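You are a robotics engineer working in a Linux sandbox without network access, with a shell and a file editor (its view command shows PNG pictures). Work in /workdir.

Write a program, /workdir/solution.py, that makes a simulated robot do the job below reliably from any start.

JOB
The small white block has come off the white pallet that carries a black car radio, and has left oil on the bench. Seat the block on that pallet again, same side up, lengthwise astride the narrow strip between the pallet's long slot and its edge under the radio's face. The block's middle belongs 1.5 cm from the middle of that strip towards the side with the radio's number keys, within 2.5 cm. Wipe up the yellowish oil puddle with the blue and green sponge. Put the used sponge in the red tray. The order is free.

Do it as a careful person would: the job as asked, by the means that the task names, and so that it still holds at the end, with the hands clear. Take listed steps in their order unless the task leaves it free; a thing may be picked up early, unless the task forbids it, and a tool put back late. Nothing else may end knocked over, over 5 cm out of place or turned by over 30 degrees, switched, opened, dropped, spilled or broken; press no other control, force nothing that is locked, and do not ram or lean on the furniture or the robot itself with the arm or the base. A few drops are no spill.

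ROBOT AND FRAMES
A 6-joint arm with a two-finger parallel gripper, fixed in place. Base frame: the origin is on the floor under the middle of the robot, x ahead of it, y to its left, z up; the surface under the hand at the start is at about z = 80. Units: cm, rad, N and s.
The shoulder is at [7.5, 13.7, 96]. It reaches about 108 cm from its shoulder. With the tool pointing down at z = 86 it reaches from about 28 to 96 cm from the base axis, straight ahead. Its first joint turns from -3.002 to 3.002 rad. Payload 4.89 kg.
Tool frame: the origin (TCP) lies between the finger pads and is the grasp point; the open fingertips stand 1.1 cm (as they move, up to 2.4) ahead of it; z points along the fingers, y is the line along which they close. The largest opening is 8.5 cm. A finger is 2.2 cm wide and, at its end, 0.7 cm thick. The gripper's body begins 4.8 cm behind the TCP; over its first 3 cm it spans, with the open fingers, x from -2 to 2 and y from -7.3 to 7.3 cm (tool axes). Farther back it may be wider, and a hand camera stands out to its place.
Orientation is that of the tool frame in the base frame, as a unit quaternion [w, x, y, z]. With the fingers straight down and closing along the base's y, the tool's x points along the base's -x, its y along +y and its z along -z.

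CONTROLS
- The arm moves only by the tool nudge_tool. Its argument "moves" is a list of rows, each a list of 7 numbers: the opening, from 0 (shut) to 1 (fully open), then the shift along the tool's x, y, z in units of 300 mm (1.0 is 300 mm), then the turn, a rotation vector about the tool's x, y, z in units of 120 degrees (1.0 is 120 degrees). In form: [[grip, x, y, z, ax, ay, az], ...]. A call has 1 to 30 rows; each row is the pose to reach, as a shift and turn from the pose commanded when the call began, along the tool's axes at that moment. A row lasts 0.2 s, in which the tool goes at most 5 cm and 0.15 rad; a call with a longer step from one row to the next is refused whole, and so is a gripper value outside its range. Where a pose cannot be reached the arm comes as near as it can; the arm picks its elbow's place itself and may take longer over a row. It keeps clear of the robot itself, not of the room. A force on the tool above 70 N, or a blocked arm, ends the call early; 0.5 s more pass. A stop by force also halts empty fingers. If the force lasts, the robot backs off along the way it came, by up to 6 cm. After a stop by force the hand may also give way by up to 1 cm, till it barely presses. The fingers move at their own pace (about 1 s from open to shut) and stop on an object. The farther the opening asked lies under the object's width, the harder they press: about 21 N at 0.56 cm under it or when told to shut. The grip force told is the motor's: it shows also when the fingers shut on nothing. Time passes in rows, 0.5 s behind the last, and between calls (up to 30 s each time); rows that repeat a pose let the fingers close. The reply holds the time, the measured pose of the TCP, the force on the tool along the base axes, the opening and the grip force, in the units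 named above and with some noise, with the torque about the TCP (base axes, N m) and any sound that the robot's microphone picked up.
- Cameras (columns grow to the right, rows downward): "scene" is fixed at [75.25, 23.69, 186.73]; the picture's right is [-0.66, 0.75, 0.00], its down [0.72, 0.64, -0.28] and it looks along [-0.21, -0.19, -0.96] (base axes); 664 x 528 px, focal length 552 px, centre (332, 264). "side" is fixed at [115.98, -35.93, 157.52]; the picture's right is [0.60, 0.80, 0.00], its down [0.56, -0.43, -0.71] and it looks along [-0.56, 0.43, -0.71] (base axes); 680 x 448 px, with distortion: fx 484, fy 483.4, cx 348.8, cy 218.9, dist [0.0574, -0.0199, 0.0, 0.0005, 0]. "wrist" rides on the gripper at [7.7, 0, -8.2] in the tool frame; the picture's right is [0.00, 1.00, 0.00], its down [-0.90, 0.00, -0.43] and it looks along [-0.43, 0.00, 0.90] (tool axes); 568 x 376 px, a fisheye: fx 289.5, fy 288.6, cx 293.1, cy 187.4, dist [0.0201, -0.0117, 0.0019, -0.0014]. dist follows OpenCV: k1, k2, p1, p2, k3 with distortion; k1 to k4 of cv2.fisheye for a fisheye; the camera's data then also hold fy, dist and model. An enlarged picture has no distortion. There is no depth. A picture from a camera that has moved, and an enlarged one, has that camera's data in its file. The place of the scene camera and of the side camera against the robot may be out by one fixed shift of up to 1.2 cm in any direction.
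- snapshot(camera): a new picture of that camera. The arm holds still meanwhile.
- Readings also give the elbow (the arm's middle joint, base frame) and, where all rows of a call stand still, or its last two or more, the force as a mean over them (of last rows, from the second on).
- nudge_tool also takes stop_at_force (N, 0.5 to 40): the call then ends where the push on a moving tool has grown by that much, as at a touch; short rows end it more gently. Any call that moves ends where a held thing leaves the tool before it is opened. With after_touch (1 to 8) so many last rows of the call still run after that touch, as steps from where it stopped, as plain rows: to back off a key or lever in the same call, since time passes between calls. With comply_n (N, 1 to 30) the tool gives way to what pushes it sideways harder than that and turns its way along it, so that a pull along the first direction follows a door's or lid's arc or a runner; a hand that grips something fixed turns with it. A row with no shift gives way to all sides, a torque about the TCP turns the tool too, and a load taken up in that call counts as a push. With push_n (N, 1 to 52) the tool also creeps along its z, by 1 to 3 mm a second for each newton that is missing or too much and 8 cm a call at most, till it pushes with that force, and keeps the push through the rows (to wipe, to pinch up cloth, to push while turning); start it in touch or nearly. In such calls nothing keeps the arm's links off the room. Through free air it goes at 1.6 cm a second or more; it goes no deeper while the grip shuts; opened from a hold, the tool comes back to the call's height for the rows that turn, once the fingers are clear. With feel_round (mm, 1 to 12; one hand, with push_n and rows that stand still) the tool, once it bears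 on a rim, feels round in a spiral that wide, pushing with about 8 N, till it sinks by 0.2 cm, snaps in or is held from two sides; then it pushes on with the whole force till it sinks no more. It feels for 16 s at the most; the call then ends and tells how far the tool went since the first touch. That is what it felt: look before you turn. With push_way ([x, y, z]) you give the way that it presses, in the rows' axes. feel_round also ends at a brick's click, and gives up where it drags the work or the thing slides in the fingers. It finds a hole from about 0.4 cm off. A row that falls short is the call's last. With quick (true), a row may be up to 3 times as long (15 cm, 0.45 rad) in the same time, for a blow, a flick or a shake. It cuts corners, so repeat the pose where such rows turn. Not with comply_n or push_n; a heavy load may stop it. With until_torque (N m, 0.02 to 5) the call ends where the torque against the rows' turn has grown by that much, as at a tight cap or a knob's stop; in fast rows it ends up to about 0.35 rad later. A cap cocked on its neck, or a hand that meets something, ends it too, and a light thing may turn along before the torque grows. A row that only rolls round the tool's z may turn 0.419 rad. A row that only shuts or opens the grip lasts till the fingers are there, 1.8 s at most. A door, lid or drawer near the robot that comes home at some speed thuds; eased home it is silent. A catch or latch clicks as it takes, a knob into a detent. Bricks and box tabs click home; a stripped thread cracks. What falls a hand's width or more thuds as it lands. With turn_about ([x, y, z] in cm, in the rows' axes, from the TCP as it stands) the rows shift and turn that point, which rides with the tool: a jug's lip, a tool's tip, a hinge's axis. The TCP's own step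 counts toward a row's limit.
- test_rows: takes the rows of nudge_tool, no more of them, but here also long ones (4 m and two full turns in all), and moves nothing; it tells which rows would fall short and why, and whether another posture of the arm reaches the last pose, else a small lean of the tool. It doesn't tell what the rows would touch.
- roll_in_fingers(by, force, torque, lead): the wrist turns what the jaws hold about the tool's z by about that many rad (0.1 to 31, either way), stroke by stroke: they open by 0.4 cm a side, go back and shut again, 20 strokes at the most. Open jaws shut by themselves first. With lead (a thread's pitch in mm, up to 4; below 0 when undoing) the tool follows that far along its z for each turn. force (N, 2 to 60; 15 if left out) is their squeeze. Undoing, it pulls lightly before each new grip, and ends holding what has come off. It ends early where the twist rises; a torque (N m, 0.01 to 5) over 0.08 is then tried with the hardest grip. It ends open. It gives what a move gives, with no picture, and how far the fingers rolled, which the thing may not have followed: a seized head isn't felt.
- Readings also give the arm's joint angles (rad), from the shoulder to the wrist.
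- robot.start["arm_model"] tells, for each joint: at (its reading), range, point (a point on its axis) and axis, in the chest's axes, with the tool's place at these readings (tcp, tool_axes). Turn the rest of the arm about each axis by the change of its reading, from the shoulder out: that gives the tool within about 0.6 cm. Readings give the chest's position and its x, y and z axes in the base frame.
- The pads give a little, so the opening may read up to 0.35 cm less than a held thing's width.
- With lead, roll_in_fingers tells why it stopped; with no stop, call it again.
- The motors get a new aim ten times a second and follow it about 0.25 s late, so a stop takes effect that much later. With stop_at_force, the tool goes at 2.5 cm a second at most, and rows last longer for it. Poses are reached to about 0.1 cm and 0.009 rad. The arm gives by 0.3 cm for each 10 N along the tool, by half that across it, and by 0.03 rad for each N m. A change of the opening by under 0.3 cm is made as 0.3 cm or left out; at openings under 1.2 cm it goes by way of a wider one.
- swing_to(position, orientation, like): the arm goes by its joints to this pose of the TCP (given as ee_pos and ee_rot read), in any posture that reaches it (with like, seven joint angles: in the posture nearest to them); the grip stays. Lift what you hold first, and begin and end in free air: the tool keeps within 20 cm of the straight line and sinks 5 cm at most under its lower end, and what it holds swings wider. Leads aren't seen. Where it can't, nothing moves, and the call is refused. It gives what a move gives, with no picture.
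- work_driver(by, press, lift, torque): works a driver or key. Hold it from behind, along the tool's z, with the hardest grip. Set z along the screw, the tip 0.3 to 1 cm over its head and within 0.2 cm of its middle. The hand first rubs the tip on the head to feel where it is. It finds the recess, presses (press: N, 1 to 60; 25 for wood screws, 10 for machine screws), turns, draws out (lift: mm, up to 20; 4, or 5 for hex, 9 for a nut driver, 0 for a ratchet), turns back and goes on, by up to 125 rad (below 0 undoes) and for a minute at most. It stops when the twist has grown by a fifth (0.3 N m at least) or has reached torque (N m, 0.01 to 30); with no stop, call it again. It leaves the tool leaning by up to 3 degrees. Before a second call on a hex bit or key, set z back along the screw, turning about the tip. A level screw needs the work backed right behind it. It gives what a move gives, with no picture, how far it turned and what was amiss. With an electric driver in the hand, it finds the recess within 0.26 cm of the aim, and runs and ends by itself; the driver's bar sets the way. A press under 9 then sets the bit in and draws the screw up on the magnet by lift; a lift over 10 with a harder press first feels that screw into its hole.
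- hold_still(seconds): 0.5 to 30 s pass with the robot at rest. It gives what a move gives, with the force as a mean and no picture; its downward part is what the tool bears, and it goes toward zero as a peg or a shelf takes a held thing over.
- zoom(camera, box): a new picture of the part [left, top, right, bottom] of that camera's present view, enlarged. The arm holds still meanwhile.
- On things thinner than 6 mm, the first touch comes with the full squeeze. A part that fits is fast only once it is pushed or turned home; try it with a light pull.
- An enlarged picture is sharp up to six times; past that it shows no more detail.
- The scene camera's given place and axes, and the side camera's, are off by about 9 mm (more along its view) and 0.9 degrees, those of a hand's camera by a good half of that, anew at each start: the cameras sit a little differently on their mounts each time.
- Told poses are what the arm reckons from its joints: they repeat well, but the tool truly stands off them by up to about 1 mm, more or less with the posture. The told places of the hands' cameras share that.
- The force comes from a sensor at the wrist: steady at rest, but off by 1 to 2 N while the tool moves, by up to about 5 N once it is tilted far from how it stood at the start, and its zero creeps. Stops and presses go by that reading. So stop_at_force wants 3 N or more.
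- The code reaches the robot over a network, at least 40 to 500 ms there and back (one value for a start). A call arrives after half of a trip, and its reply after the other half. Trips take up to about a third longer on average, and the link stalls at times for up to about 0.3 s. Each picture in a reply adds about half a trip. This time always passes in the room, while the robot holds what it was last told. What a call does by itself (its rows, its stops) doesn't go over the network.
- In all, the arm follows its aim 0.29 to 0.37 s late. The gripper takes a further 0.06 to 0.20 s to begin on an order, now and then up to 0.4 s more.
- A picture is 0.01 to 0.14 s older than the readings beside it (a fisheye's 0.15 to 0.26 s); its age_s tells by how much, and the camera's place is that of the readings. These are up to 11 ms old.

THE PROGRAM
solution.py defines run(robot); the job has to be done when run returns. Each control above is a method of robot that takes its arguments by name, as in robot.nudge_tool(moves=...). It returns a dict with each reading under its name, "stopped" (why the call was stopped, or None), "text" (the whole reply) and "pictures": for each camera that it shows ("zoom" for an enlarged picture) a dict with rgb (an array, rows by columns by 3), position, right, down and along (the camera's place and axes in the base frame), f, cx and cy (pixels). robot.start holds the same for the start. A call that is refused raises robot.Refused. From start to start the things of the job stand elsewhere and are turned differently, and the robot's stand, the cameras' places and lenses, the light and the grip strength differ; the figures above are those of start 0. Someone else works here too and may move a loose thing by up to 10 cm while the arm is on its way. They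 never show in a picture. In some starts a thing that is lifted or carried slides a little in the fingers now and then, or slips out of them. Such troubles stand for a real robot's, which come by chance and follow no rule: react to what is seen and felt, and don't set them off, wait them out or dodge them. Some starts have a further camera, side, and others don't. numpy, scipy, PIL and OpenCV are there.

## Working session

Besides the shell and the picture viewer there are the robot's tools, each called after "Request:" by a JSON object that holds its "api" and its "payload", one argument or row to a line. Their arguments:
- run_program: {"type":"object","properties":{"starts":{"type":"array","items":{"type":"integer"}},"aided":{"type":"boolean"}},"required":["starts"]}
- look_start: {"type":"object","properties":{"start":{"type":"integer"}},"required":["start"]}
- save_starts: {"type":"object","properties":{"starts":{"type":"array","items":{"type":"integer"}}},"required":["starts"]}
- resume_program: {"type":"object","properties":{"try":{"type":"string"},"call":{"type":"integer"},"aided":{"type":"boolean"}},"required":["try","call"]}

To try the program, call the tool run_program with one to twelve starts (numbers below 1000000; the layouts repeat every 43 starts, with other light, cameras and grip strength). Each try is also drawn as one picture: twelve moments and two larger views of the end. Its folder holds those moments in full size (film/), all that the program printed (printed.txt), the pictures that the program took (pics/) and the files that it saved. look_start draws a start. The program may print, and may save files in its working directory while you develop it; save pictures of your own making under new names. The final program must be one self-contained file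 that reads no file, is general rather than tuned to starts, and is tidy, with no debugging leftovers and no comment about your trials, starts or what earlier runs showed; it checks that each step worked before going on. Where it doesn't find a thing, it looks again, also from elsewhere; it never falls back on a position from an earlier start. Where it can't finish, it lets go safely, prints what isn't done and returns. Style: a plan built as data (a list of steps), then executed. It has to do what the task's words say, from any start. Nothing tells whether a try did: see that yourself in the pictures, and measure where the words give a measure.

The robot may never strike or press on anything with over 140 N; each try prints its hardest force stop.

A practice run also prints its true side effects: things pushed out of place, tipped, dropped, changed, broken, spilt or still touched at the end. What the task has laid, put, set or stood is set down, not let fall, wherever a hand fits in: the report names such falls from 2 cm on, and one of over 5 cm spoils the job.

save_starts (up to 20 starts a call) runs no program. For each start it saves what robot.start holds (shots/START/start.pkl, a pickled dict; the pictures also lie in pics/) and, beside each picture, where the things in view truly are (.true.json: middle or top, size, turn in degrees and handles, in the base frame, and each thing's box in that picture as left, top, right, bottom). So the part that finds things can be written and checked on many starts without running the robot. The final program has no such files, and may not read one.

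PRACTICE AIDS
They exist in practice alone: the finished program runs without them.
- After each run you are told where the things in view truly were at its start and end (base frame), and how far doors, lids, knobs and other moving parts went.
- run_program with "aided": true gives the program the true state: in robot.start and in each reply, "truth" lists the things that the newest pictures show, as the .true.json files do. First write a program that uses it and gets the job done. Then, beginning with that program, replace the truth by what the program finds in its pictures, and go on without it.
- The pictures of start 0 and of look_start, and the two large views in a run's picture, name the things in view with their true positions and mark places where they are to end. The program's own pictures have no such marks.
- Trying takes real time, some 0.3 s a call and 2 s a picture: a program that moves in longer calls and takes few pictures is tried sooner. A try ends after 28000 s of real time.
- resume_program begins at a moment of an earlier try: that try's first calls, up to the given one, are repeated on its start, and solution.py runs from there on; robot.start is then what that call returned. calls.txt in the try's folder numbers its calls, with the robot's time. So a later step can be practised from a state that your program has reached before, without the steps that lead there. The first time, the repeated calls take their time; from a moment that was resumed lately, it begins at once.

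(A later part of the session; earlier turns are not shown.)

Request:
{"api": "run_program", "payload": {
  "starts": [3001,3004,3007,3010,3013,3016,3019,3022,3025,3028,3031,3034],
  "aided": false
}}

```text
start 3001: the program ran to its end; ended at 192 s after 109 calls; force stops 0; side effects: none; picture: runs/046_start3001/film.png
truly, at the start (base frame, cm): small white edge block middle [82.4, -6.8, 80.9], turned -40.0 degrees; pallet front edge top [94.3, 13.3, 80.0], turned -45.0 degrees; sponge middle [66.1, 15.5, 81.6]; reject tray middle [70.9, -28.3, 82.7], turned -29.0 degrees
truly, at the end (base frame, cm): small white edge block middle [94.4, 13.3, 80.9], turned -45.0 degrees; pallet front edge top [94.3, 13.3, 80.0], turned -45.0 degrees; sponge middle [70.7, -28.3, 82.0]; reject tray middle [70.9, -28.3, 82.7], turned -29.0 degrees; screwdriver bit middle [95.4, -22.3, 83.1], turned to -0.0 degrees (shut 0.0, open 360.0); screwdriver chuck middle [97.2, -24.1, 83.1], slid to -0.0 (shut 0.0, open 0.3); radio number one key middle [102.8, 12.2, 92.1], slid to -0.0 (shut 0.0, open 0.1); radio eject key middle [104.2, 11.4, 93.6], slid to -0.0 (shut 0.0, open 0.1); radio upper right soft key middle [101.1, 13.3, 90.2], slid to -0.0 (shut 0.0, open 0.1); steel screw dish middle [100.4, -14.8, 80.9], turned -45.0 degrees; radio number four key middle [102.7, 12.0, 90.8], slid to -0.0 (shut 0.0, open 0.1); radio number two key middle [104.0, 11.2, 92.1], slid to -0.0 (shut 0.0, open 0.1); radio upper left soft key middle [92.4, 22.0, 90.2], slid to -0.0 (shut 0.0, open 0.1); radio power key middle [90.5, 25.0, 93.6], slid to -0.0 (shut 0.0, open 0.1); radio am key middle [91.0, 24.1, 92.0], slid to -0.0 (shut 0.0, open 0.1); radio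 number five key middle [103.9, 11.1, 90.8], slid to -0.0 (shut 0.0, open 0.1)
truly, parts that move: radio power key slides from 0 (shut) to 1 (open) mm: -0 at the start, -0 to -0 on the way, -0 at the end; radio am key slides from 0 (shut) to 1 (open) mm: -0 at the start, -0 to -0 on the way, -0 at the end; radio upper left soft key slides from 0 (shut) to 1 (open) mm: -0 at the start, -0 to -0 on the way, -0 at the end; radio fm key slides from 0 (shut) to 1 (open) mm: -0 at the start, -0 to -0 on the way, -0 at the end; radio disc key slides from 0 (shut) to 1 (open) mm: -0 at the start, -0 to -0 on the way, -0 at the end; radio number one key slides from 0 (shut) to 1 (open) mm: -0 at the start, -0 to -0 on the way, -0 at the end; radio eject key slides from 0 (shut) to 1 (open) mm: -0 at the start, -0 to -0 on the way, -0 at the end; radio upper right soft key slides from 0 (shut) to 1 (open) mm: -0 at the start, -0 to -0 on the way, -0 at the end
done: the pallet is found and measured
done: the block is seated on the pallet
done: the oil is wiped up
done: the sponge is laid in the red tray
done: the block is in its seat at the end
done: the hand is clear of the work

start 3004: the program ran to its end; ended at 227 s after 128 calls; force stops 0; side effects: none; picture: runs/046_start3004/film.png
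truly, at the start (base frame, cm): small white edge block middle [83.7, -4.8, 80.9], turned 174.0 degrees; pallet front edge top [90.7, 16.8, 80.0], turned -45.0 degrees; sponge middle [65.3, 9.4, 81.6]; reject tray middle [84.5, -36.4, 82.7], turned 161.0 degrees
truly, at the end (base frame, cm): small white edge block middle [91.0, 16.7, 80.9], turned -45.0 degrees; pallet front edge top [90.7, 16.8, 80.0], turned -45.0 degrees; sponge middle [84.8, -36.5, 82.0]; reject tray middle [84.5, -36.4, 82.7], turned 161.0 degrees; screwdriver bit middle [91.9, -18.7, 83.1], turned to -0.0 degrees (shut 0.0, open 360.0); screwdriver chuck middle [93.7, -20.5, 83.1], slid to -0.0 (shut 0.0, open 0.3); radio number one key middle [99.3, 15.7, 92.1], slid to -0.0 (shut 0.0, open 0.1); steel screw dish middle [96.9, -11.3, 80.9], turned -45.0 degrees; radio eject key middle [100.6, 14.9, 93.6], slid to -0.0 (shut 0.0, open 0.1); radio upper right soft key middle [97.6, 16.8, 90.2], slid to -0.0 (shut 0.0, open 0.1); radio number four key middle [99.2, 15.6, 90.8], slid to -0.0 (shut 0.0, open 0.1); radio number two key middle [100.5, 14.7, 92.1], slid to -0.0 (shut 0.0, open 0.1); radio upper left soft key middle [88.9, 25.5, 90.2], slid to -0.0 (shut 0.0, open 0.1); radio power key middle [87.0, 28.5, 93.6], slid to -0.0 (shut 0.0, open 0.1); radio am key middle [87.4, 27.6, 92.0], slid to -0.0 (shut 0.0, open 0.1); radio lower right soft key middle [97.4, 16.6, 88.1], slid to -0.0 (shut 0.0, open 0.1)
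truly, parts that move: radio power key slides from 0 (shut) to 1 (open) mm: -0 at the start, -0 to -0 on the way, -0 at the end; radio am key slides from 0 (shut) to 1 (open) mm: -0 at the start, -0 to -0 on the way, -0 at the end; radio upper left soft key slides from 0 (shut) to 1 (open) mm: -0 at the start, -0 to -0 on the way, -0 at the end; radio fm key slides from 0 (shut) to 1 (open) mm: -0 at the start, -0 to -0 on the way, -0 at the end; radio disc key slides from 0 (shut) to 1 (open) mm: -0 at the start, -0 to -0 on the way, -0 at the end; radio aux key slides from 0 (shut) to 1 (open) mm: -0 at the start, -0 to -0 on the way, -0 at the end; radio lower left soft key slides from 0 (shut) to 1 (open) mm: -0 at the start, -0 to -0 on the way, -0 at the end; radio test key slides from 0 (shut) to 1 (open) mm: -0 at the start, -0 to -0 on the way, -0 at the end
setback: the block is no longer where it was
done: the pallet is found and measured
done: the block is seated on the pallet
done: the oil is wiped up
done: the sponge is laid in the red tray
done: the block is in its seat at the end
done: the hand is clear of the work

start 3007: the program ran to its end; ended at 178 s after 106 calls; force stops 0; side effects: none; picture: runs/046_start3007/film.png
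truly, at the start (base frame, cm): small white edge block middle [89.4, 4.7, 80.9], turned -37.0 degrees; pallet front edge top [90.7, 16.8, 80.0], turned -45.0 degrees; sponge middle [54.9, 13.2, 81.6]; reject tray middle [76.0, -20.0, 82.7], turned 143.0 degrees
truly, at the end (base frame, cm): small white edge block middle [90.9, 16.7, 80.9], turned -46.0 degrees; pallet front edge top [90.7, 16.8, 80.0], turned -45.0 degrees; sponge middle [76.0, -20.0, 82.0]; reject tray middle [76.0, -20.0, 82.7], turned 143.0 degrees; screwdriver bit middle [91.9, -18.8, 83.1], turned to -0.0 degrees (shut 0.0, open 360.0); screwdriver chuck middle [93.7, -20.6, 83.1], slid to -0.0 (shut 0.0, open 0.3); radio number one key middle [99.3, 15.7, 92.1], slid to -0.0 (shut 0.0, open 0.1); radio eject key middle [100.6, 14.9, 93.6], slid to -0.0 (shut 0.0, open 0.1); radio upper right soft key middle [97.6, 16.8, 90.2], slid to -0.0 (shut 0.0, open 0.1); radio number four key middle [99.2, 15.5, 90.8], slid to -0.0 (shut 0.0, open 0.1); radio upper left soft key middle [88.9, 25.5, 90.2], slid to -0.0 (shut 0.0, open 0.1); steel screw dish middle [96.9, -11.3, 80.9], turned -45.0 degrees; radio number two key middle [100.5, 14.7, 92.1], slid to -0.0 (shut 0.0, open 0.1); radio power key middle [87.0, 28.5, 93.6], slid to -0.0 (shut 0.0, open 0.1); radio am key middle [87.4, 27.6, 92.0], slid to -0.0 (shut 0.0, open 0.1); radio number five key middle [100.3, 14.6, 90.8], slid to -0.0 (shut 0.0, open 0.1)
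truly, parts that move: radio power key slides from 0 (shut) to 1 (open) mm: -0 at the start, -0 to -0 on the way, -0 at the end; radio am key slides from 0 (shut) to 1 (open) mm: -0 at the start, -0 to -0 on the way, -0 at the end; radio upper left soft key slides from 0 (shut) to 1 (open) mm: -0 at the start, -0 to -0 on the way, -0 at the end; radio eject key slides from 0 (shut) to 1 (open) mm: -0 at the start, -0 to -0 on the way, -0 at the end; radio number one key slides from 0 (shut) to 1 (open) mm: -0 at the start, -0 to -0 on the way, -0 at the end; radio upper right soft key slides from 0 (shut) to 1 (open) mm: -0 at the start, -0 to -0 on the way, -0 at the end; radio fm key slides from 0 (shut) to 1 (open) mm: -0 at the start, -0 to -0 on the way, -0 at the end; radio disc key slides from 0 (shut) to 1 (open) mm: -0 at the start, -0 to -0 on the way, -0 at the end
done: the pallet is found and measured
done: the block is seated on the pallet
done: the oil is wiped up
done: the sponge is laid in the red tray
done: the block is in its seat at the end
done: the hand is clear of the work

start 3010: the program ran to its end; ended at 181 s after 109 calls; force stops 0; side effects: none; picture: runs/046_start3010/film.png
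truly, at the start (base frame, cm): small white edge block middle [84.9, 0.9, 80.9], turned 63.0 degrees; pallet front edge top [90.7, 16.8, 80.0], turned -45.0 degrees; sponge middle [40.2, 12.0, 81.6]; reject tray middle [73.2, -20.3, 82.7], turned 4.0 degrees
truly, at the end (base frame, cm): small white edge block middle [91.0, 16.7, 80.9], turned -45.0 degrees; pallet front edge top [90.7, 16.8, 80.0], turned -45.0 degrees; sponge middle [73.1, -20.4, 82.0]; reject tray middle [73.2, -20.3, 82.7], turned 4.0 degrees; screwdriver bit middle [91.9, -18.7, 83.1], turned to -0.0 degrees (shut 0.0, open 360.0); screwdriver chuck middle [93.7, -20.5, 83.1], slid to -0.0 (shut 0.0, open 0.3); radio eject key middle [100.6, 14.9, 93.6], slid to -0.0 (shut 0.0, open 0.1); steel screw dish middle [96.9, -11.3, 80.9], turned -45.0 degrees; radio upper left soft key middle [88.9, 25.5, 90.2], slid to -0.0 (shut 0.0, open 0.1); radio power key middle [87.0, 28.5, 93.6], slid to -0.0 (shut 0.0, open 0.1); radio am key middle [87.4, 27.6, 92.0], slid to -0.0 (shut 0.0, open 0.1); radio disc key middle [87.3, 27.5, 90.4], slid to -0.0 (shut 0.0, open 0.1); radio lower left soft key middle [88.7, 25.3, 88.1], slid to -0.0 (shut 0.0, open 0.1); radio fm key middle [86.2, 29.1, 92.0], slid to -0.0 (shut 0.0, open 0.1); radio test key middle [87.1, 27.3, 88.8], slid to -0.0 (shut 0.0, open 0.1); radio aux key middle [86.0, 29.0, 90.4], slid to -0.0 (shut 0.0, open 0.1)
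truly, parts that move: radio power key slides from 0 (shut) to 1 (open) mm: -0 at the start, -0 to -0 on the way, -0 at the end; radio am key slides from 0 (shut) to 1 (open) mm: -0 at the start, -0 to -0 on the way, -0 at the end; radio upper left soft key slides from 0 (shut) to 1 (open) mm: -0 at the start, -0 to -0 on the way, -0 at the end; radio eject key slides from 0 (shut) to 1 (open) mm: -0 at the start, -0 to -0 on the way, -0 at the end; radio fm key slides from 0 (shut) to 1 (open) mm: -0 at the start, -0 to -0 on the way, -0 at the end; radio disc key slides from 0 (shut) to 1 (open) mm: -0 at the start, -0 to -0 on the way, -0 at the end; radio lower left soft key slides from 0 (shut) to 1 (open) mm: -0 at the start, -0 to -0 on the way, -0 at the end; radio aux key slides from 0 (shut) to 1 (open) mm: -0 at the start, -0 to -0 on the way, -0 at the end
done: the pallet is found and measured
done: the block is seated on the pallet
done: the oil is wiped up
done: the sponge is laid in the red tray
done: the block is in its seat at the end
done: the hand is clear of the work

start 3013: the program ran to its end; ended at 212 s after 109 calls; force stops 0; side effects: none; picture: runs/046_start3013/film.png
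truly, at the start (base frame, cm): small white edge block middle [76.2, -1.1, 80.9], turned 57.0 degrees; pallet front edge top [94.3, 20.3, 80.0], turned -45.0 degrees; sponge middle [72.3, 11.0, 81.6]; reject tray middle [95.0, -38.1, 82.7], turned -36.0 degrees; scan button middle [50.4, 32.3, 82.6], slid to -0.0 (shut 0.0, open 0.2); yellow code scanner middle [51.3, 31.5, 81.3], turned -45.0 degrees; radio power key middle [90.5, 32.0, 93.6], slid to -0.0 (shut 0.0, open 0.1); radio fm key middle [89.7, 32.6, 92.0], slid to -0.0 (shut 0.0, open 0.1); radio aux key middle [89.6, 32.5, 90.4], slid to -0.0 (shut 0.0, open 0.1); radio am key middle [91.0, 31.1, 92.0], slid to -0.0 (shut 0.0, open 0.1); radio disc key middle [90.8, 31.0, 90.4], slid to -0.0 (shut 0.0, open 0.1); radio mute key middle [89.4, 32.3, 88.8], slid to -0.0 (shut 0.0, open 0.1); radio test key middle [90.7, 30.8, 88.8], slid to -0.0 (shut 0.0, open 0.1); radio upper left soft key middle [92.4, 29.0, 90.2], slid to -0.0 (shut 0.0, open 0.1); radio volume knob middle [89.2, 30.9, 85.5], turned to 0.0 degrees (shut 0.0, open 270.0); label printer plug middle [40.5, 49.7, 86.2], turned -45.0 degrees
truly, at the end (base frame, cm): small white edge block middle [94.5, 20.2, 80.9], turned -45.0 degrees; pallet front edge top [94.3, 20.3, 80.0], turned -45.0 degrees; sponge middle [95.1, -38.0, 82.0]; reject tray middle [94.7, -38.0, 82.7], turned -36.0 degrees; screwdriver bit middle [95.4, -15.2, 83.1], turned to -0.0 degrees (shut 0.0, open 360.0); screwdriver chuck middle [97.2, -17.0, 83.1], slid to -0.0 (shut 0.0, open 0.3); radio number one key middle [102.8, 19.2, 92.1], slid to -0.0 (shut 0.0, open 0.1); steel screw dish middle [100.4, -7.8, 80.9], turned -45.0 degrees; radio eject key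 middle [104.2, 18.4, 93.6], slid to -0.0 (shut 0.0, open 0.1); radio upper right soft key middle [101.1, 20.3, 90.2], slid to -0.0 (shut 0.0, open 0.1); radio number four key middle [102.7, 19.1, 90.8], slid to -0.0 (shut 0.0, open 0.1); radio number two key middle [104.0, 18.2, 92.1], slid to -0.0 (shut 0.0, open 0.1); radio upper left soft key middle [92.4, 29.0, 90.2], slid to -0.0 (shut 0.0, open 0.1); radio number five key middle [103.9, 18.1, 90.8], slid to -0.0 (shut 0.0, open 0.1); radio number seven key middle [102.6, 18.9, 89.5], slid to -0.0 (shut 0.0, open 0.1); radio power key middle [90.5, 32.0, 93.6], slid to -0.0 (shut 0.0, open 0.1)
truly, parts that move: scan button slides from 0 (shut) to 2 (open) mm: -0 at the start, -0 to -0 on the way, -0 at the end; radio power key slides from 0 (shut) to 1 (open) mm: -0 at the start, -0 to -0 on the way, -0 at the end; radio fm key slides from 0 (shut) to 1 (open) mm: -0 at the start, -0 to -0 on the way, -0 at the end; radio aux key slides from 0 (shut) to 1 (open) mm: -0 at the start, -0 to -0 on the way, -0 at the end; radio am key slides from 0 (shut) to 1 (open) mm: -0 at the start, -0 to -0 on the way, -0 at the end; radio disc key slides from 0 (shut) to 1 (open) mm: -0 at the start, -0 to -0 on the way, -0 at the end; radio mute key slides from 0 (shut) to 1 (open) mm: -0 at the start, -0 to -0 on the way, -0 at the end; radio test key slides from 0 (shut) to 1 (open) mm: -0 at the start, -0 to -0 on the way, -0 at the end
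done: the pallet is found and measured
done: the block is seated on the pallet
done: the oil is wiped up
done: the sponge is laid in the red tray
done: the block is in its seat at the end
done: the hand is clear of the work

start 3016: the program ran to its end; ended at 189 s after 107 calls; force stops 0; side effects: none; picture: runs/046_start3016/film.png
truly, at the start (base frame, cm): small white edge block middle [92.1, -2.9, 80.9], turned -90.0 degrees; pallet front edge top [94.3, 13.3, 80.0], turned -45.0 degrees; sponge middle [75.8, 5.3, 81.6]; reject tray middle [87.1, -39.9, 82.7], turned 77.0 degrees; label printer plug middle [40.5, 42.7, 86.2], turned -45.0 degrees; printer lid middle [21.2, 36.8, 88.2], turned to -0.0 degrees (shut 0.0, open 110.0); scan button middle [50.4, 25.3, 82.6], slid to -0.0 (shut 0.0, open 0.2); blue print button middle [17.9, 29.3, 87.7], slid to -0.0 (shut 0.0, open 0.2); yellow code scanner middle [51.3, 24.4, 81.3], turned -45.0 degrees; label printer cord middle [34.1, 40.7, 80.8]; label printer middle [18.8, 34.4, 83.9], turned -45.0 degrees
truly, at the end (base frame, cm): small white edge block middle [94.4, 13.3, 80.9], turned -45.0 degrees; pallet front edge top [94.3, 13.3, 80.0], turned -45.0 degrees; sponge middle [86.1, -39.7, 82.0]; reject tray middle [87.1, -39.9, 82.7], turned 77.0 degrees; screwdriver bit middle [95.4, -22.3, 83.1], turned to -0.0 degrees (shut 0.0, open 360.0); screwdriver chuck middle [97.2, -24.1, 83.1], slid to -0.0 (shut 0.0, open 0.3); radio number one key middle [102.8, 12.2, 92.1], slid to -0.0 (shut 0.0, open 0.1); radio eject key middle [104.2, 11.4, 93.6], slid to -0.0 (shut 0.0, open 0.1); radio upper right soft key middle [101.1, 13.3, 90.2], slid to -0.0 (shut 0.0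, open 0.1); steel screw dish middle [100.4, -14.8, 80.9], turned -45.0 degrees; radio number four key middle [102.7, 12.0, 90.8], slid to -0.0 (shut 0.0, open 0.1); radio number two key middle [104.0, 11.2, 92.1], slid to -0.0 (shut 0.0, open 0.1); radio upper left soft key middle [92.4, 22.0, 90.2], slid to -0.0 (shut 0.0, open 0.1); radio power key middle [90.5, 25.0, 93.6], slid to -0.0 (shut 0.0, open 0.1); radio am key middle [91.0, 24.1, 92.0], slid to -0.0 (shut 0.0, open 0.1); radio number five key middle [103.9, 11.1, 90.8], slid to -0.0 (shut 0.0, open 0.1)
truly, parts that move: printer lid turns from 0 (shut) to 110 (open) degrees: -0 at the start, -0 to -0 on the way, -0 at the end; scan button slides from 0 (shut) to 2 (open) mm: -0 at the start, -0 to -0 on the way, -0 at the end; blue print button slides from 0 (shut) to 2 (open) mm: -0 at the start, -0 to -0 on the way, -0 at the end; radio power key slides from 0 (shut) to 1 (open) mm: -0 at the start, -0 to -0 on the way, -0 at the end; radio am key slides from 0 (shut) to 1 (open) mm: -0 at the start, -0 to -0 on the way, -0 at the end; radio upper left soft key slides from 0 (shut) to 1 (open) mm: -0 at the start, -0 to -0 on the way, -0 at the end; radio eject key slides from 0 (shut) to 1 (open) mm: -0 at the start, -0 to -0 on the way, -0 at the end; radio number one key slides from 0 (shut) to 1 (open) mm: -0 at the start, -0 to -0 on the way, -0 at the end
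done: the pallet is found and measured
done: the block is seated on the pallet
done: the oil is wiped up
done: the sponge is laid in the red tray
done: the block is in its seat at the end
done: the hand is clear of the work

start 3019: the program ran to its end; ended at 183 s after 106 calls; force stops 0; side effects: none; picture: runs/046_start3019/film.png
truly, at the start (base frame, cm): small white edge block middle [86.7, 1.0, 80.9], turned -127.0 degrees; pallet front edge top [94.3, 13.3, 80.0], turned -45.0 degrees; sponge middle [69.3, 9.6, 81.6]; reject tray middle [75.0, -25.5, 82.7], turned -118.0 degrees; scan button middle [50.4, 25.3, 82.6], slid to -0.0 (shut 0.0, open 0.2); yellow code scanner middle [51.3, 24.4, 81.3], turned -45.0 degrees
truly, at the end (base frame, cm): small white edge block middle [94.5, 13.2, 80.9], turned -45.0 degrees; pallet front edge top [94.3, 13.3, 80.0], turned -45.0 degrees; sponge middle [74.9, -25.6, 82.0]; reject tray middle [75.0, -25.5, 82.7], turned -118.0 degrees; screwdriver bit middle [95.4, -22.3, 83.1], turned to -0.0 degrees (shut 0.0, open 360.0); pan head screw middle [98.8, -13.5, 80.7], turned 54.0 degrees; screwdriver chuck middle [97.2, -24.1, 83.1], slid to -0.0 (shut 0.0, open 0.3); pan head screw middle [99.1, -15.0, 80.7], turned -17.0 degrees; pan head screw middle [99.7, -16.1, 80.7], turned -178.0 degrees; radio number one key middle [102.8, 12.2, 92.1], slid to -0.0 (shut 0.0, open 0.1); radio eject key middle [104.2, 11.4, 93.6], slid to -0.0 (shut 0.0, open 0.1); radio upper right soft key middle [101.1, 13.3, 90.2], slid to -0.0 (shut 0.0, open 0.1); steel screw dish middle [100.4, -14.8, 80.9], turned -45.0 degrees; radio number four key middle [102.7, 12.0, 90.8], slid to -0.0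 (shut 0.0, open 0.1); pan head screw middle [100.6, -15.5, 80.7], turned 64.0 degrees; radio number two key middle [104.0, 11.2, 92.1], slid to -0.0 (shut 0.0, open 0.1)
truly, parts that move: scan button slides from 0 (shut) to 2 (open) mm: -0 at the start, -0 to -0 on the way, -0 at the end; radio power key slides from 0 (shut) to 1 (open) mm: -0 at the start, -0 to -0 on the way, -0 at the end; radio am key slides from 0 (shut) to 1 (open) mm: -0 at the start, -0 to -0 on the way, -0 at the end; radio upper left soft key slides from 0 (shut) to 1 (open) mm: -0 at the start, -0 to -0 on the way, -0 at the end; radio fm key slides from 0 (shut) to 1 (open) mm: -0 at the start, -0 to -0 on the way, -0 at the end; radio disc key slides from 0 (shut) to 1 (open) mm: -0 at the start, -0 to -0 on the way, -0 at the end; radio aux key slides from 0 (shut) to 1 (open) mm: -0 at the start, -0 to -0 on the way, -0 at the end; radio lower left soft key slides from 0 (shut) to 1 (open) mm: -0 at the start, -0 to -0 on the way, -0 at the end
done: the pallet is found and measured
done: the block is seated on the pallet
done: the oil is wiped up
done: the sponge is laid in the red tray
done: the block is in its seat at the end
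done: the hand is clear of the work

start 3022: the program ran to its end; ended at 183 s after 106 calls; force stops 0; side effects: none; picture: runs/046_start3022/film.png
truly, at the start (base frame, cm): small white edge block middle [89.4, 3.0, 80.9], turned -33.0 degrees; pallet front edge top [94.3, 13.3, 80.0], turned -45.0 degrees; sponge middle [44.8, 1.8, 81.6]; reject tray middle [70.8, -28.0, 82.7], turned -103.0 degrees
truly, at the end (base frame, cm): small white edge block middle [94.5, 13.1, 80.9], turned -45.0 degrees; pallet front edge top [94.3, 13.3, 80.0], turned -45.0 degrees; sponge middle [70.8, -28.0, 82.0]; reject tray middle [70.8, -28.0, 82.7], turned -103.0 degrees; screwdriver bit middle [95.4, -22.3, 83.1], turned to -0.0 degrees (shut 0.0, open 360.0); screwdriver chuck middle [97.2, -24.1, 83.1], slid to -0.0 (shut 0.0, open 0.3); steel screw dish middle [100.4, -14.8, 80.9], turned -45.0 degrees; radio number one key middle [102.8, 12.2, 92.1], slid to -0.0 (shut 0.0, open 0.1); radio eject key middle [104.2, 11.4, 93.6], slid to -0.0 (shut 0.0, open 0.1); radio upper right soft key middle [101.1, 13.3, 90.2], slid to -0.0 (shut 0.0, open 0.1); radio number four key middle [102.7, 12.0, 90.8], slid to -0.0 (shut 0.0, open 0.1); radio number two key middle [104.0, 11.2, 92.1], slid to -0.0 (shut 0.0, open 0.1); radio upper left soft key middle [92.4, 22.0, 90.2], slid to -0.0 (shut 0.0, open 0.1); radio number seven key middle [102.6, 11.9, 89.5], slid to -0.0 (shut 0.0, open 0.1); radio power key middle [90.5, 25.0, 93.6], slid to -0.0 (shut 0.0, open 0.1); radio number three key middle [105.2, 10.3, 92.1], slid to -0.0 (shut 0.0, open 0.1)
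truly, parts that move: radio power key slides from 0 (shut) to 1 (open) mm: -0 at the start, -0 to -0 on the way, -0 at the end; radio am key slides from 0 (shut) to 1 (open) mm: -0 at the start, -0 to -0 on the way, -0 at the end; radio upper left soft key slides from 0 (shut) to 1 (open) mm: -0 at the start, -0 to -0 on the way, -0 at the end; radio fm key slides from 0 (shut) to 1 (open) mm: -0 at the start, -0 to -0 on the way, -0 at the end; radio disc key slides from 0 (shut) to 1 (open) mm: -0 at the start, -0 to -0 on the way, -0 at the end; radio aux key slides from 0 (shut) to 1 (open) mm: -0 at the start, -0 to -0 on the way, -0 at the end; radio lower left soft key slides from 0 (shut) to 1 (open) mm: -0 at the start, -0 to -0 on the way, -0 at the end; radio test key slides from 0 (shut) to 1 (open) mm: -0 at the start, -0 to -0 on the way, -0 at the end
done: the pallet is found and measured
done: the block is seated on the pallet
done: the oil is wiped up
done: the sponge is laid in the red tray
done: the block is in its seat at the end
done: the hand is clear of the work

start 3025: the program ran to its end; ended at 194 s after 108 calls; force stops 0; side effects: none; picture: runs/046_start3025/film.png
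truly, at the start (base frame, cm): small white edge block middle [61.1, 56.4, 80.9], turned -156.0 degrees; pallet front edge top [57.3, 71.0, 80.0], turned 0.0 degrees; sponge middle [34.9, 40.0, 81.6]; reject tray middle [76.5, 28.6, 82.7], turned 14.0 degrees
truly, at the end (base frame, cm): small white edge block middle [57.3, 71.1, 80.9], turned 0.0 degrees; pallet front edge top [57.3, 71.0, 80.0], turned 0.0 degrees; sponge middle [76.3, 28.6, 82.0]; reject tray middle [76.5, 28.6, 82.7], turned 14.0 degrees; screwdriver bit middle [83.2, 46.7, 83.1], turned to -0.0 degrees (shut 0.0, open 360.0); screwdriver chuck middle [85.8, 46.7, 83.1], slid to -0.0 (shut 0.0, open 0.3); radio number one key middle [64.2, 76.3, 92.1], slid to -0.0 (shut 0.0, open 0.1); radio eject key middle [65.7, 76.7, 93.6], slid to -0.0 (shut 0.0, open 0.1); radio upper right soft key middle [62.2, 75.9, 90.2], slid to -0.0 (shut 0.0, open 0.1); steel screw dish middle [81.5, 55.5, 80.9], turned 0.0 degrees; radio number four key middle [64.2, 76.1, 90.8], slid to -0.0 (shut 0.0, open 0.1); radio number two key middle [65.7, 76.4, 92.1], slid to -0.0 (shut 0.0, open 0.1); radio upper left soft key middle [49.9, 75.9, 90.2], slid to -0.0 (shut 0.0, open 0.1); radio power key middle [46.4, 76.7, 93.6], slid to -0.0 (shut 0.0, open 0.1); radio am key middle [47.3, 76.3, 92.0], slid to -0.0 (shut 0.0, open 0.1); radio number five key middle [65.7, 76.3, 90.8], slid to -0.0 (shut 0.0, open 0.1)
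truly, parts that move: radio power key slides from 0 (shut) to 1 (open) mm: -0 at the start, -0 to -0 on the way, -0 at the end; radio eject key slides from 0 (shut) to 1 (open) mm: -0 at the start, -0 to -0 on the way, -0 at the end; radio number one key slides from 0 (shut) to 1 (open) mm: -0 at the start, -0 to -0 on the way, -0 at the end; radio am key slides from 0 (shut) to 1 (open) mm: -0 at the start, -0 to -0 on the way, -0 at the end; radio upper left soft key slides from 0 (shut) to 1 (open) mm: -0 at the start, -0 to -0 on the way, -0 at the end; radio upper right soft key slides from 0 (shut) to 1 (open) mm: -0 at the start, -0 to -0 on the way, -0 at the end; radio number two key slides from 0 (shut) to 1 (open) mm: -0 at the start, -0 to -0 on the way, -0 at the end; radio number four key slides from 0 (shut) to 1 (open) mm: -0 at the start, -0 to -0 on the way, -0 at the end
done: the pallet is found and measured
done: the block is seated on the pallet
done: the oil is wiped up
done: the sponge is laid in the red tray
done: the block is in its seat at the end
done: the hand is clear of the work

start 3028: the program ran to its end; ended at 216 s after 107 calls; force stops 0; side effects: none; picture: runs/046_start3028/film.png
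truly, at the start (base frame, cm): small white edge block middle [83.6, -3.4, 80.9], turned -46.0 degrees; pallet front edge top [90.7, 16.8, 80.0], turned -45.0 degrees; sponge middle [41.4, 7.7, 81.6]; reject tray middle [76.5, -33.6, 82.7], turned -56.0 degrees
truly, at the end (base frame, cm): small white edge block middle [90.9, 16.8, 80.9], turned -45.0 degrees; pallet front edge top [90.7, 16.8, 80.0], turned -45.0 degrees; sponge middle [76.2, -33.5, 82.0]; reject tray middle [76.5, -33.6, 82.7], turned -56.0 degrees; screwdriver bit middle [91.9, -18.7, 83.1], turned to -0.0 degrees (shut 0.0, open 360.0); screwdriver chuck middle [93.7, -20.5, 83.1], slid to -0.0 (shut 0.0, open 0.3); radio number one key middle [99.3, 15.7, 92.1], slid to -0.0 (shut 0.0, open 0.1); steel screw dish middle [96.9, -11.3, 80.9], turned -45.0 degrees; radio eject key middle [100.6, 14.9, 93.6], slid to -0.0 (shut 0.0, open 0.1); radio upper right soft key middle [97.6, 16.8, 90.2], slid to -0.0 (shut 0.0, open 0.1); radio number four key middle [99.2, 15.6, 90.8], slid to -0.0 (shut 0.0, open 0.1); radio number two key middle [100.5, 14.7, 92.1], slid to -0.0 (shut 0.0, open 0.1); radio upper left soft key middle [88.9, 25.5, 90.2], slid to -0.0 (shut 0.0, open 0.1); radio power key middle [87.0, 28.5, 93.6], slid to -0.0 (shut 0.0, open 0.1); radio am key middle [87.4, 27.6, 92.0], slid to -0.0 (shut 0.0, open 0.1); radio number five key middle [100.3, 14.6, 90.8], slid to -0.0 (shut 0.0, open 0.1)
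truly, parts that move: radio power key slides from 0 (shut) to 1 (open) mm: -0 at the start, -0 to -0 on the way, -0 at the end; radio am key slides from 0 (shut) to 1 (open) mm: -0 at the start, -0 to -0 on the way, -0 at the end; radio upper left soft key slides from 0 (shut) to 1 (open) mm: -0 at the start, -0 to -0 on the way, -0 at the end; radio number one key slides from 0 (shut) to 1 (open) mm: -0 at the start, -0 to -0 on the way, -0 at the end; radio fm key slides from 0 (shut) to 1 (open) mm: -0 at the start, -0 to -0 on the way, -0 at the end; radio eject key slides from 0 (shut) to 1 (open) mm: -0 at the start, -0 to -0 on the way, -0 at the end; radio disc key slides from 0 (shut) to 1 (open) mm: -0 at the start, -0 to -0 on the way, -0 at the end; radio upper right soft key slides from 0 (shut) to 1 (open) mm: -0 at the start, -0 to -0 on the way, -0 at the end
done: the pallet is found and measured
done: the block is seated on the pallet
done: the oil is wiped up
done: the sponge is laid in the red tray
done: the block is in its seat at the end
done: the hand is clear of the work

start 3031: the program ran to its end; ended at 216 s after 109 calls; force stops 0; side effects: none; picture: runs/046_start3031/film.png
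truly, at the start (base frame, cm): small white edge block middle [81.9, -5.9, 80.9], turned 9.0 degrees; pallet front edge top [90.7, 16.8, 80.0], turned -45.0 degrees; sponge middle [60.4, 11.6, 81.6]; reject tray middle [68.2, -25.0, 82.7], turned -45.0 degrees
truly, at the end (base frame, cm): small white edge block middle [91.0, 16.6, 80.9], turned -45.0 degrees; pallet front edge top [90.7, 16.8, 80.0], turned -45.0 degrees; sponge middle [68.1, -25.0, 82.0]; reject tray middle [68.2, -25.0, 82.7], turned -45.0 degrees; screwdriver bit middle [91.9, -18.7, 83.1], turned to -0.0 degrees (shut 0.0, open 360.0); screwdriver chuck middle [93.7, -20.5, 83.1], slid to -0.0 (shut 0.0, open 0.3); radio number one key middle [99.3, 15.7, 92.1], slid to -0.0 (shut 0.0, open 0.1); radio eject key middle [100.6, 14.9, 93.6], slid to -0.0 (shut 0.0, open 0.1); steel screw dish middle [96.9, -11.3, 80.9], turned -45.0 degrees; radio upper right soft key middle [97.6, 16.8, 90.2], slid to -0.0 (shut 0.0, open 0.1); radio number four key middle [99.2, 15.6, 90.8], slid to -0.0 (shut 0.0, open 0.1); radio number two key middle [100.5, 14.7, 92.1], slid to -0.0 (shut 0.0, open 0.1); radio upper left soft key middle [88.9, 25.5, 90.2], slid to -0.0 (shut 0.0, open 0.1); radio number five key middle [100.3, 14.6, 90.8], slid to -0.0 (shut 0.0, open 0.1); radio number seven key middle [99.1, 15.4, 89.5], slid to -0.0 (shut 0.0, open 0.1); radio power key middle [87.0, 28.5, 93.6], slid to -0.0 (shut 0.0, open 0.1)
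truly, parts that move: radio eject key slides from 0 (shut) to 1 (open) mm: -0 at the start, -0 to -0 on the way, -0 at the end; radio number one key slides from 0 (shut) to 1 (open) mm: -0 at the start, -0 to -0 on the way, -0 at the end; radio number two key slides from 0 (shut) to 1 (open) mm: -0 at the start, -0 to -0 on the way, -0 at the end; radio number four key slides from 0 (shut) to 1 (open) mm: -0 at the start, -0 to -0 on the way, -0 at the end; radio upper right soft key slides from 0 (shut) to 1 (open) mm: -0 at the start, -0 to -0 on the way, -0 at the end; radio number three key slides from 0 (shut) to 1 (open) mm: -0 at the start, -0 to -0 on the way, -0 at the end; radio number five key slides from 0 (shut) to 1 (open) mm: -0 at the start, -0 to -0 on the way, -0 at the end; radio number seven key slides from 0 (shut) to 1 (open) mm: -0 at the start, -0 to -0 on the way, -0 at the end
done: the pallet is found and measured
done: the block is seated on the pallet
done: the oil is wiped up
done: the sponge is laid in the red tray
done: the block is in its seat at the end
done: the hand is clear of the work

start 3034: the program ran to its end; ended at 283 s after 132 calls; force stops 0; side effects: none; picture: runs/046_start3034/film.png
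truly, at the start (base frame, cm): small white edge block middle [84.0, -3.1, 80.9], turned -11.0 degrees; pallet front edge top [94.3, 13.3, 80.0], turned -45.0 degrees; sponge middle [66.1, 22.6, 81.7]; reject tray middle [74.9, -29.7, 82.7], turned 116.0 degrees
truly, at the end (base frame, cm): small white edge block middle [94.5, 13.2, 80.9], turned -45.0 degrees; pallet front edge top [94.3, 13.3, 80.0], turned -45.0 degrees; sponge middle [74.8, -29.9, 82.0]; reject tray middle [74.9, -29.7, 82.7], turned 116.0 degrees; screwdriver bit middle [95.4, -22.3, 83.1], turned to -0.0 degrees (shut 0.0, open 360.0); screwdriver chuck middle [97.2, -24.1, 83.1], slid to -0.0 (shut 0.0, open 0.3); radio number one key middle [102.8, 12.2, 92.1], slid to -0.0 (shut 0.0, open 0.1); radio eject key middle [104.2, 11.4, 93.6], slid to -0.0 (shut 0.0, open 0.1); steel screw dish middle [100.4, -14.8, 80.9], turned -45.0 degrees; radio upper right soft key middle [101.1, 13.3, 90.2], slid to -0.0 (shut 0.0, open 0.1); radio number four key middle [102.7, 12.0, 90.8], slid to -0.0 (shut 0.0, open 0.1); radio number two key middle [104.0, 11.2, 92.1], slid to -0.0 (shut 0.0, open 0.1); radio upper left soft key middle [92.4, 22.0, 90.2], slid to -0.0 (shut 0.0, open 0.1); radio power key middle [90.5, 25.0, 93.6], slid to -0.0 (shut 0.0, open 0.1); radio am key middle [91.0, 24.1, 92.0], slid to -0.0 (shut 0.0, open 0.1); radio number five key middle [103.9, 11.1, 90.8], slid to -0.0 (shut 0.0, open 0.1)
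truly, parts that move: radio power key slides from 0 (shut) to 1 (open) mm: -0 at the start, -0 to -0 on the way, -0 at the end; radio am key slides from 0 (shut) to 1 (open) mm: -0 at the start, -0 to -0 on the way, -0 at the end; radio upper left soft key slides from 0 (shut) to 1 (open) mm: -0 at the start, -0 to -0 on the way, -0 at the end; radio eject key slides from 0 (shut) to 1 (open) mm: -0 at the start, -0 to -0 on the way, -0 at the end; radio number one key slides from 0 (shut) to 1 (open) mm: -0 at the start, -0 to -0 on the way, -0 at the end; radio fm key slides from 0 (shut) to 1 (open) mm: -0 at the start, -0 to -0 on the way, -0 at the end; radio disc key slides from 0 (shut) to 1 (open) mm: -0 at the start, -0 to -0 on the way, -0 at the end; radio upper right soft key slides from 0 (shut) to 1 (open) mm: -0 at the start, -0 to -0 on the way, -0 at the end
setback: the thing slipped out of the fingers
done: the pallet is found and measured
done: the block is seated on the pallet
done: the oil is wiped up
done: the sponge is laid in the red tray
done: the block is in its seat at the end
done: the hand is clear of the work
```

```bash
cd /workdir && cat dev/t_oil3.py; python3 dev/t_oil3.py 46; ls runs/046_start3034 runs/046_start3034/film; cat runs/046_start3034/printed.txt
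```

```text
import sys,glob,json,cv2,numpy as np
from multiprocessing import Pool
exec(open('/workdir/tmp/final_v4.py').read())
def load(f,hidden=OPEN_HAND_HIDES):
    c=json.load(open(f[:-4]+'.json')); c['rgb']=cv2.imread(f)[...,::-1]; return View(c,hidden=hidden)
def one(d):
    ws=sorted(glob.glob(d+'/pics/*_wrist.png')); best=None
    for f in ws[1:]:
        w=load(f)
        for p in spot_puddles(Overhead(w,WHOLE_BENCH)):
            k=np.linalg.norm(w.eye-p.position)/p.score
            if p.score>.3 and (best is None or k<best[0]): best=(k,p.position,f)
    g=Grid((*best[1][:2],80),8,.1)
    def warp(f):
        w=load(f); im=np.ascontiguousarray(cv2.remap(w.rgb,w.project(g.points).astype(np.float32),None,cv2.INTER_LINEAR)[...,::-1].astype('u1'))
        cv2.putText(im,d.split('start')[1]+' #'+f.split('/')[-1][:3],(3,14),0,.5,(0,0,255),1); return im
    def shown(f):
        t=Overhead(load(f,()),Grid((*best[1][:2],80),3.2,.2)); return (t.seen&~t.sponge&~t.dark).mean()>.93
    return np.vstack([warp(best[2]),warp([f for f in ws if shown(f)][-1])])
ds=[d for r in sys.argv[1:] for d in sorted(glob.glob(f'/workdir/runs/{int(r):03d}_start*'),key=lambda d:int(d.split('start')[1]))]
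tiles=Pool(4).map(one,ds); n=6
while len(tiles)%n: tiles.append(tiles[0]*0)
cv2.imwrite('/workdir/tmp/oil.png',np.vstack([np.hstack([np.pad(t,((3,3),(3,3),(0,0))) for t in tiles[i:i+n]]) for i in range(0,len(tiles),n)]))
runs/046_start3034:
calls.txt
film
film.png
pics
printed.txt
solution.py

runs/046_start3034/film:
00_0s.png
01_20s.png
02_46s.png
03_67s.png
04_84s.png
05_109s.png
06_122s.png
07_148s.png
08_178s.png
09_200s.png
10_241s.png
11_283s.png
setback: the thing slipped out of the fingers
done: the pallet is found and measured
done: the block is seated on the pallet
done: the oil is wiped up
done: the sponge is laid in the red tray
done: the block is in its seat at the end
done: the hand is clear of the work
```

View /workdir/runs/046_start3034/film.png

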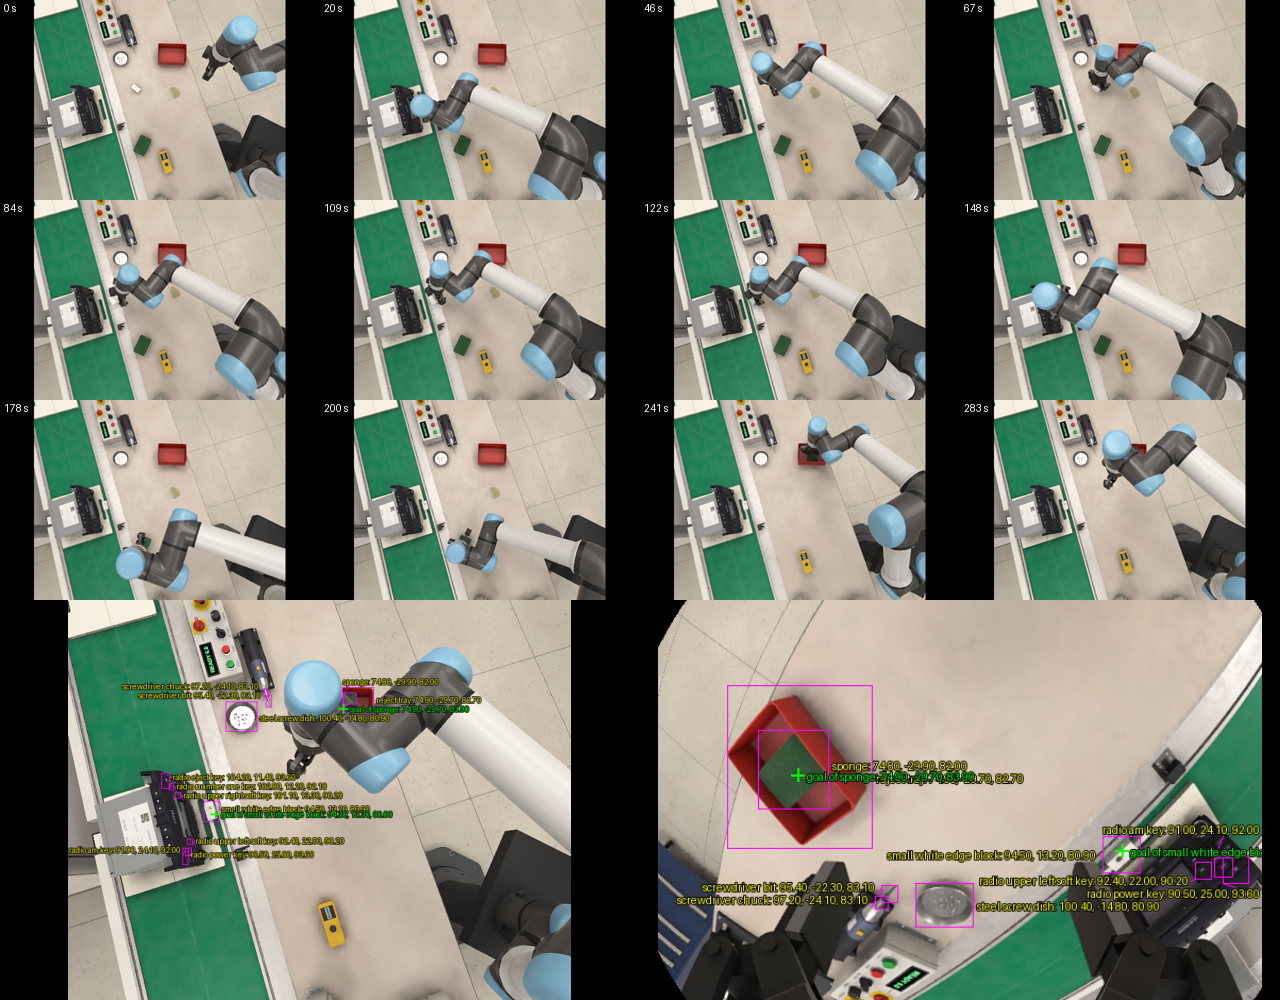

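View /workdir/tmp/oil.png

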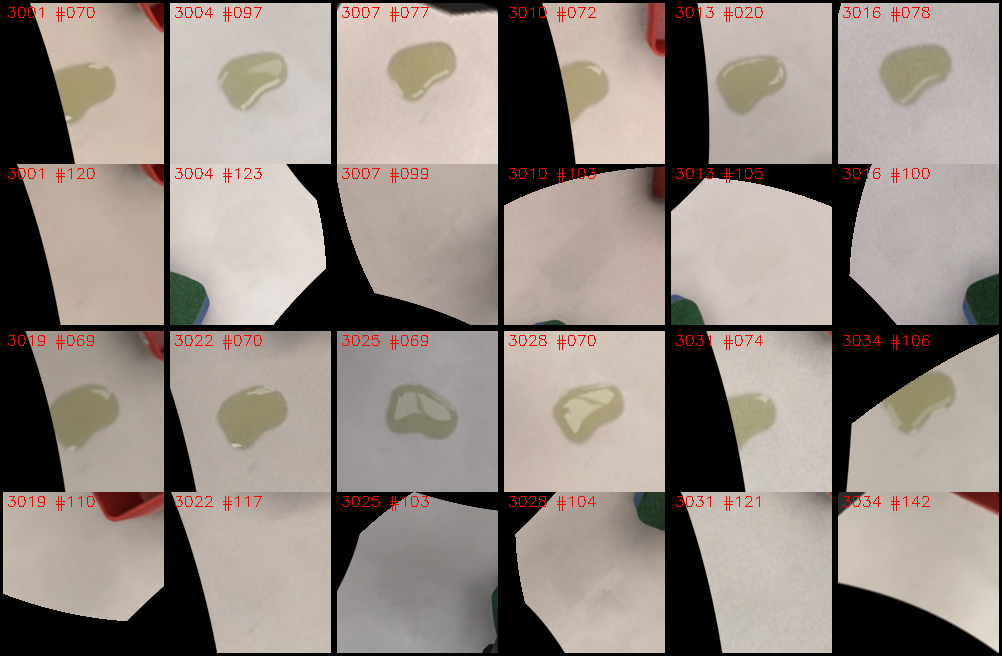

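```bash
cd /workdir && cut -c1-150 runs/046_start3034/calls.txt | sed -n 25,80p
```

```text
25 60.1 s zoom
26 62.1 s nudge_tool
27 64.5 s nudge_tool
28 66.8 s nudge_tool
29 68.3 s hold_still
30 68.8 s snapshot
31 69.5 s snapshot
32 77.4 s nudge_tool
33 78.9 s hold_still
34 80.6 s nudge_tool
35 82.1 s hold_still
36 84.0 s nudge_tool
37 85.9 s nudge_tool
38 87.4 s hold_still
39 90.0 s nudge_tool
40 91.5 s hold_still
41 92.0 s snapshot
42 94.3 s hold_still
43 94.7 s zoom
44 100.7 s nudge_tool
45 102.4 s hold_still
46 102.9 s zoom
47 108.7 s nudge_tool
48 110.4 s nudge_tool
49 111.9 s hold_still
50 113.4 s hold_still
51 113.8 s zoom
52 115.8 s nudge_tool
53 117.9 s nudge_tool
54 120.4 s nudge_tool
55 121.9 s hold_still
56 122.4 s snapshot
57 123.1 s snapshot
58 125.9 s nudge_tool
59 127.4 s hold_still
60 128.0 s zoom
61 131.2 s nudge_tool
62 134.8 s nudge_tool
63 136.9 s nudge_tool
64 138.6 s nudge_tool
65 140.2 s hold_still
66 142.4 s nudge_tool
67 144.3 s nudge_tool
68 145.8 s hold_still
69 148.2 s nudge_tool
70 149.6 s hold_still
71 150.2 s snapshot
72 152.2 s hold_still
73 152.7 s zoom
74 158.7 s nudge_tool
75 160.3 s hold_still
76 160.8 s zoom
77 165.8 s nudge_tool
78 167.4 s hold_still
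79 167.9 s snapshot
80 171.2 s nudge_tool
```

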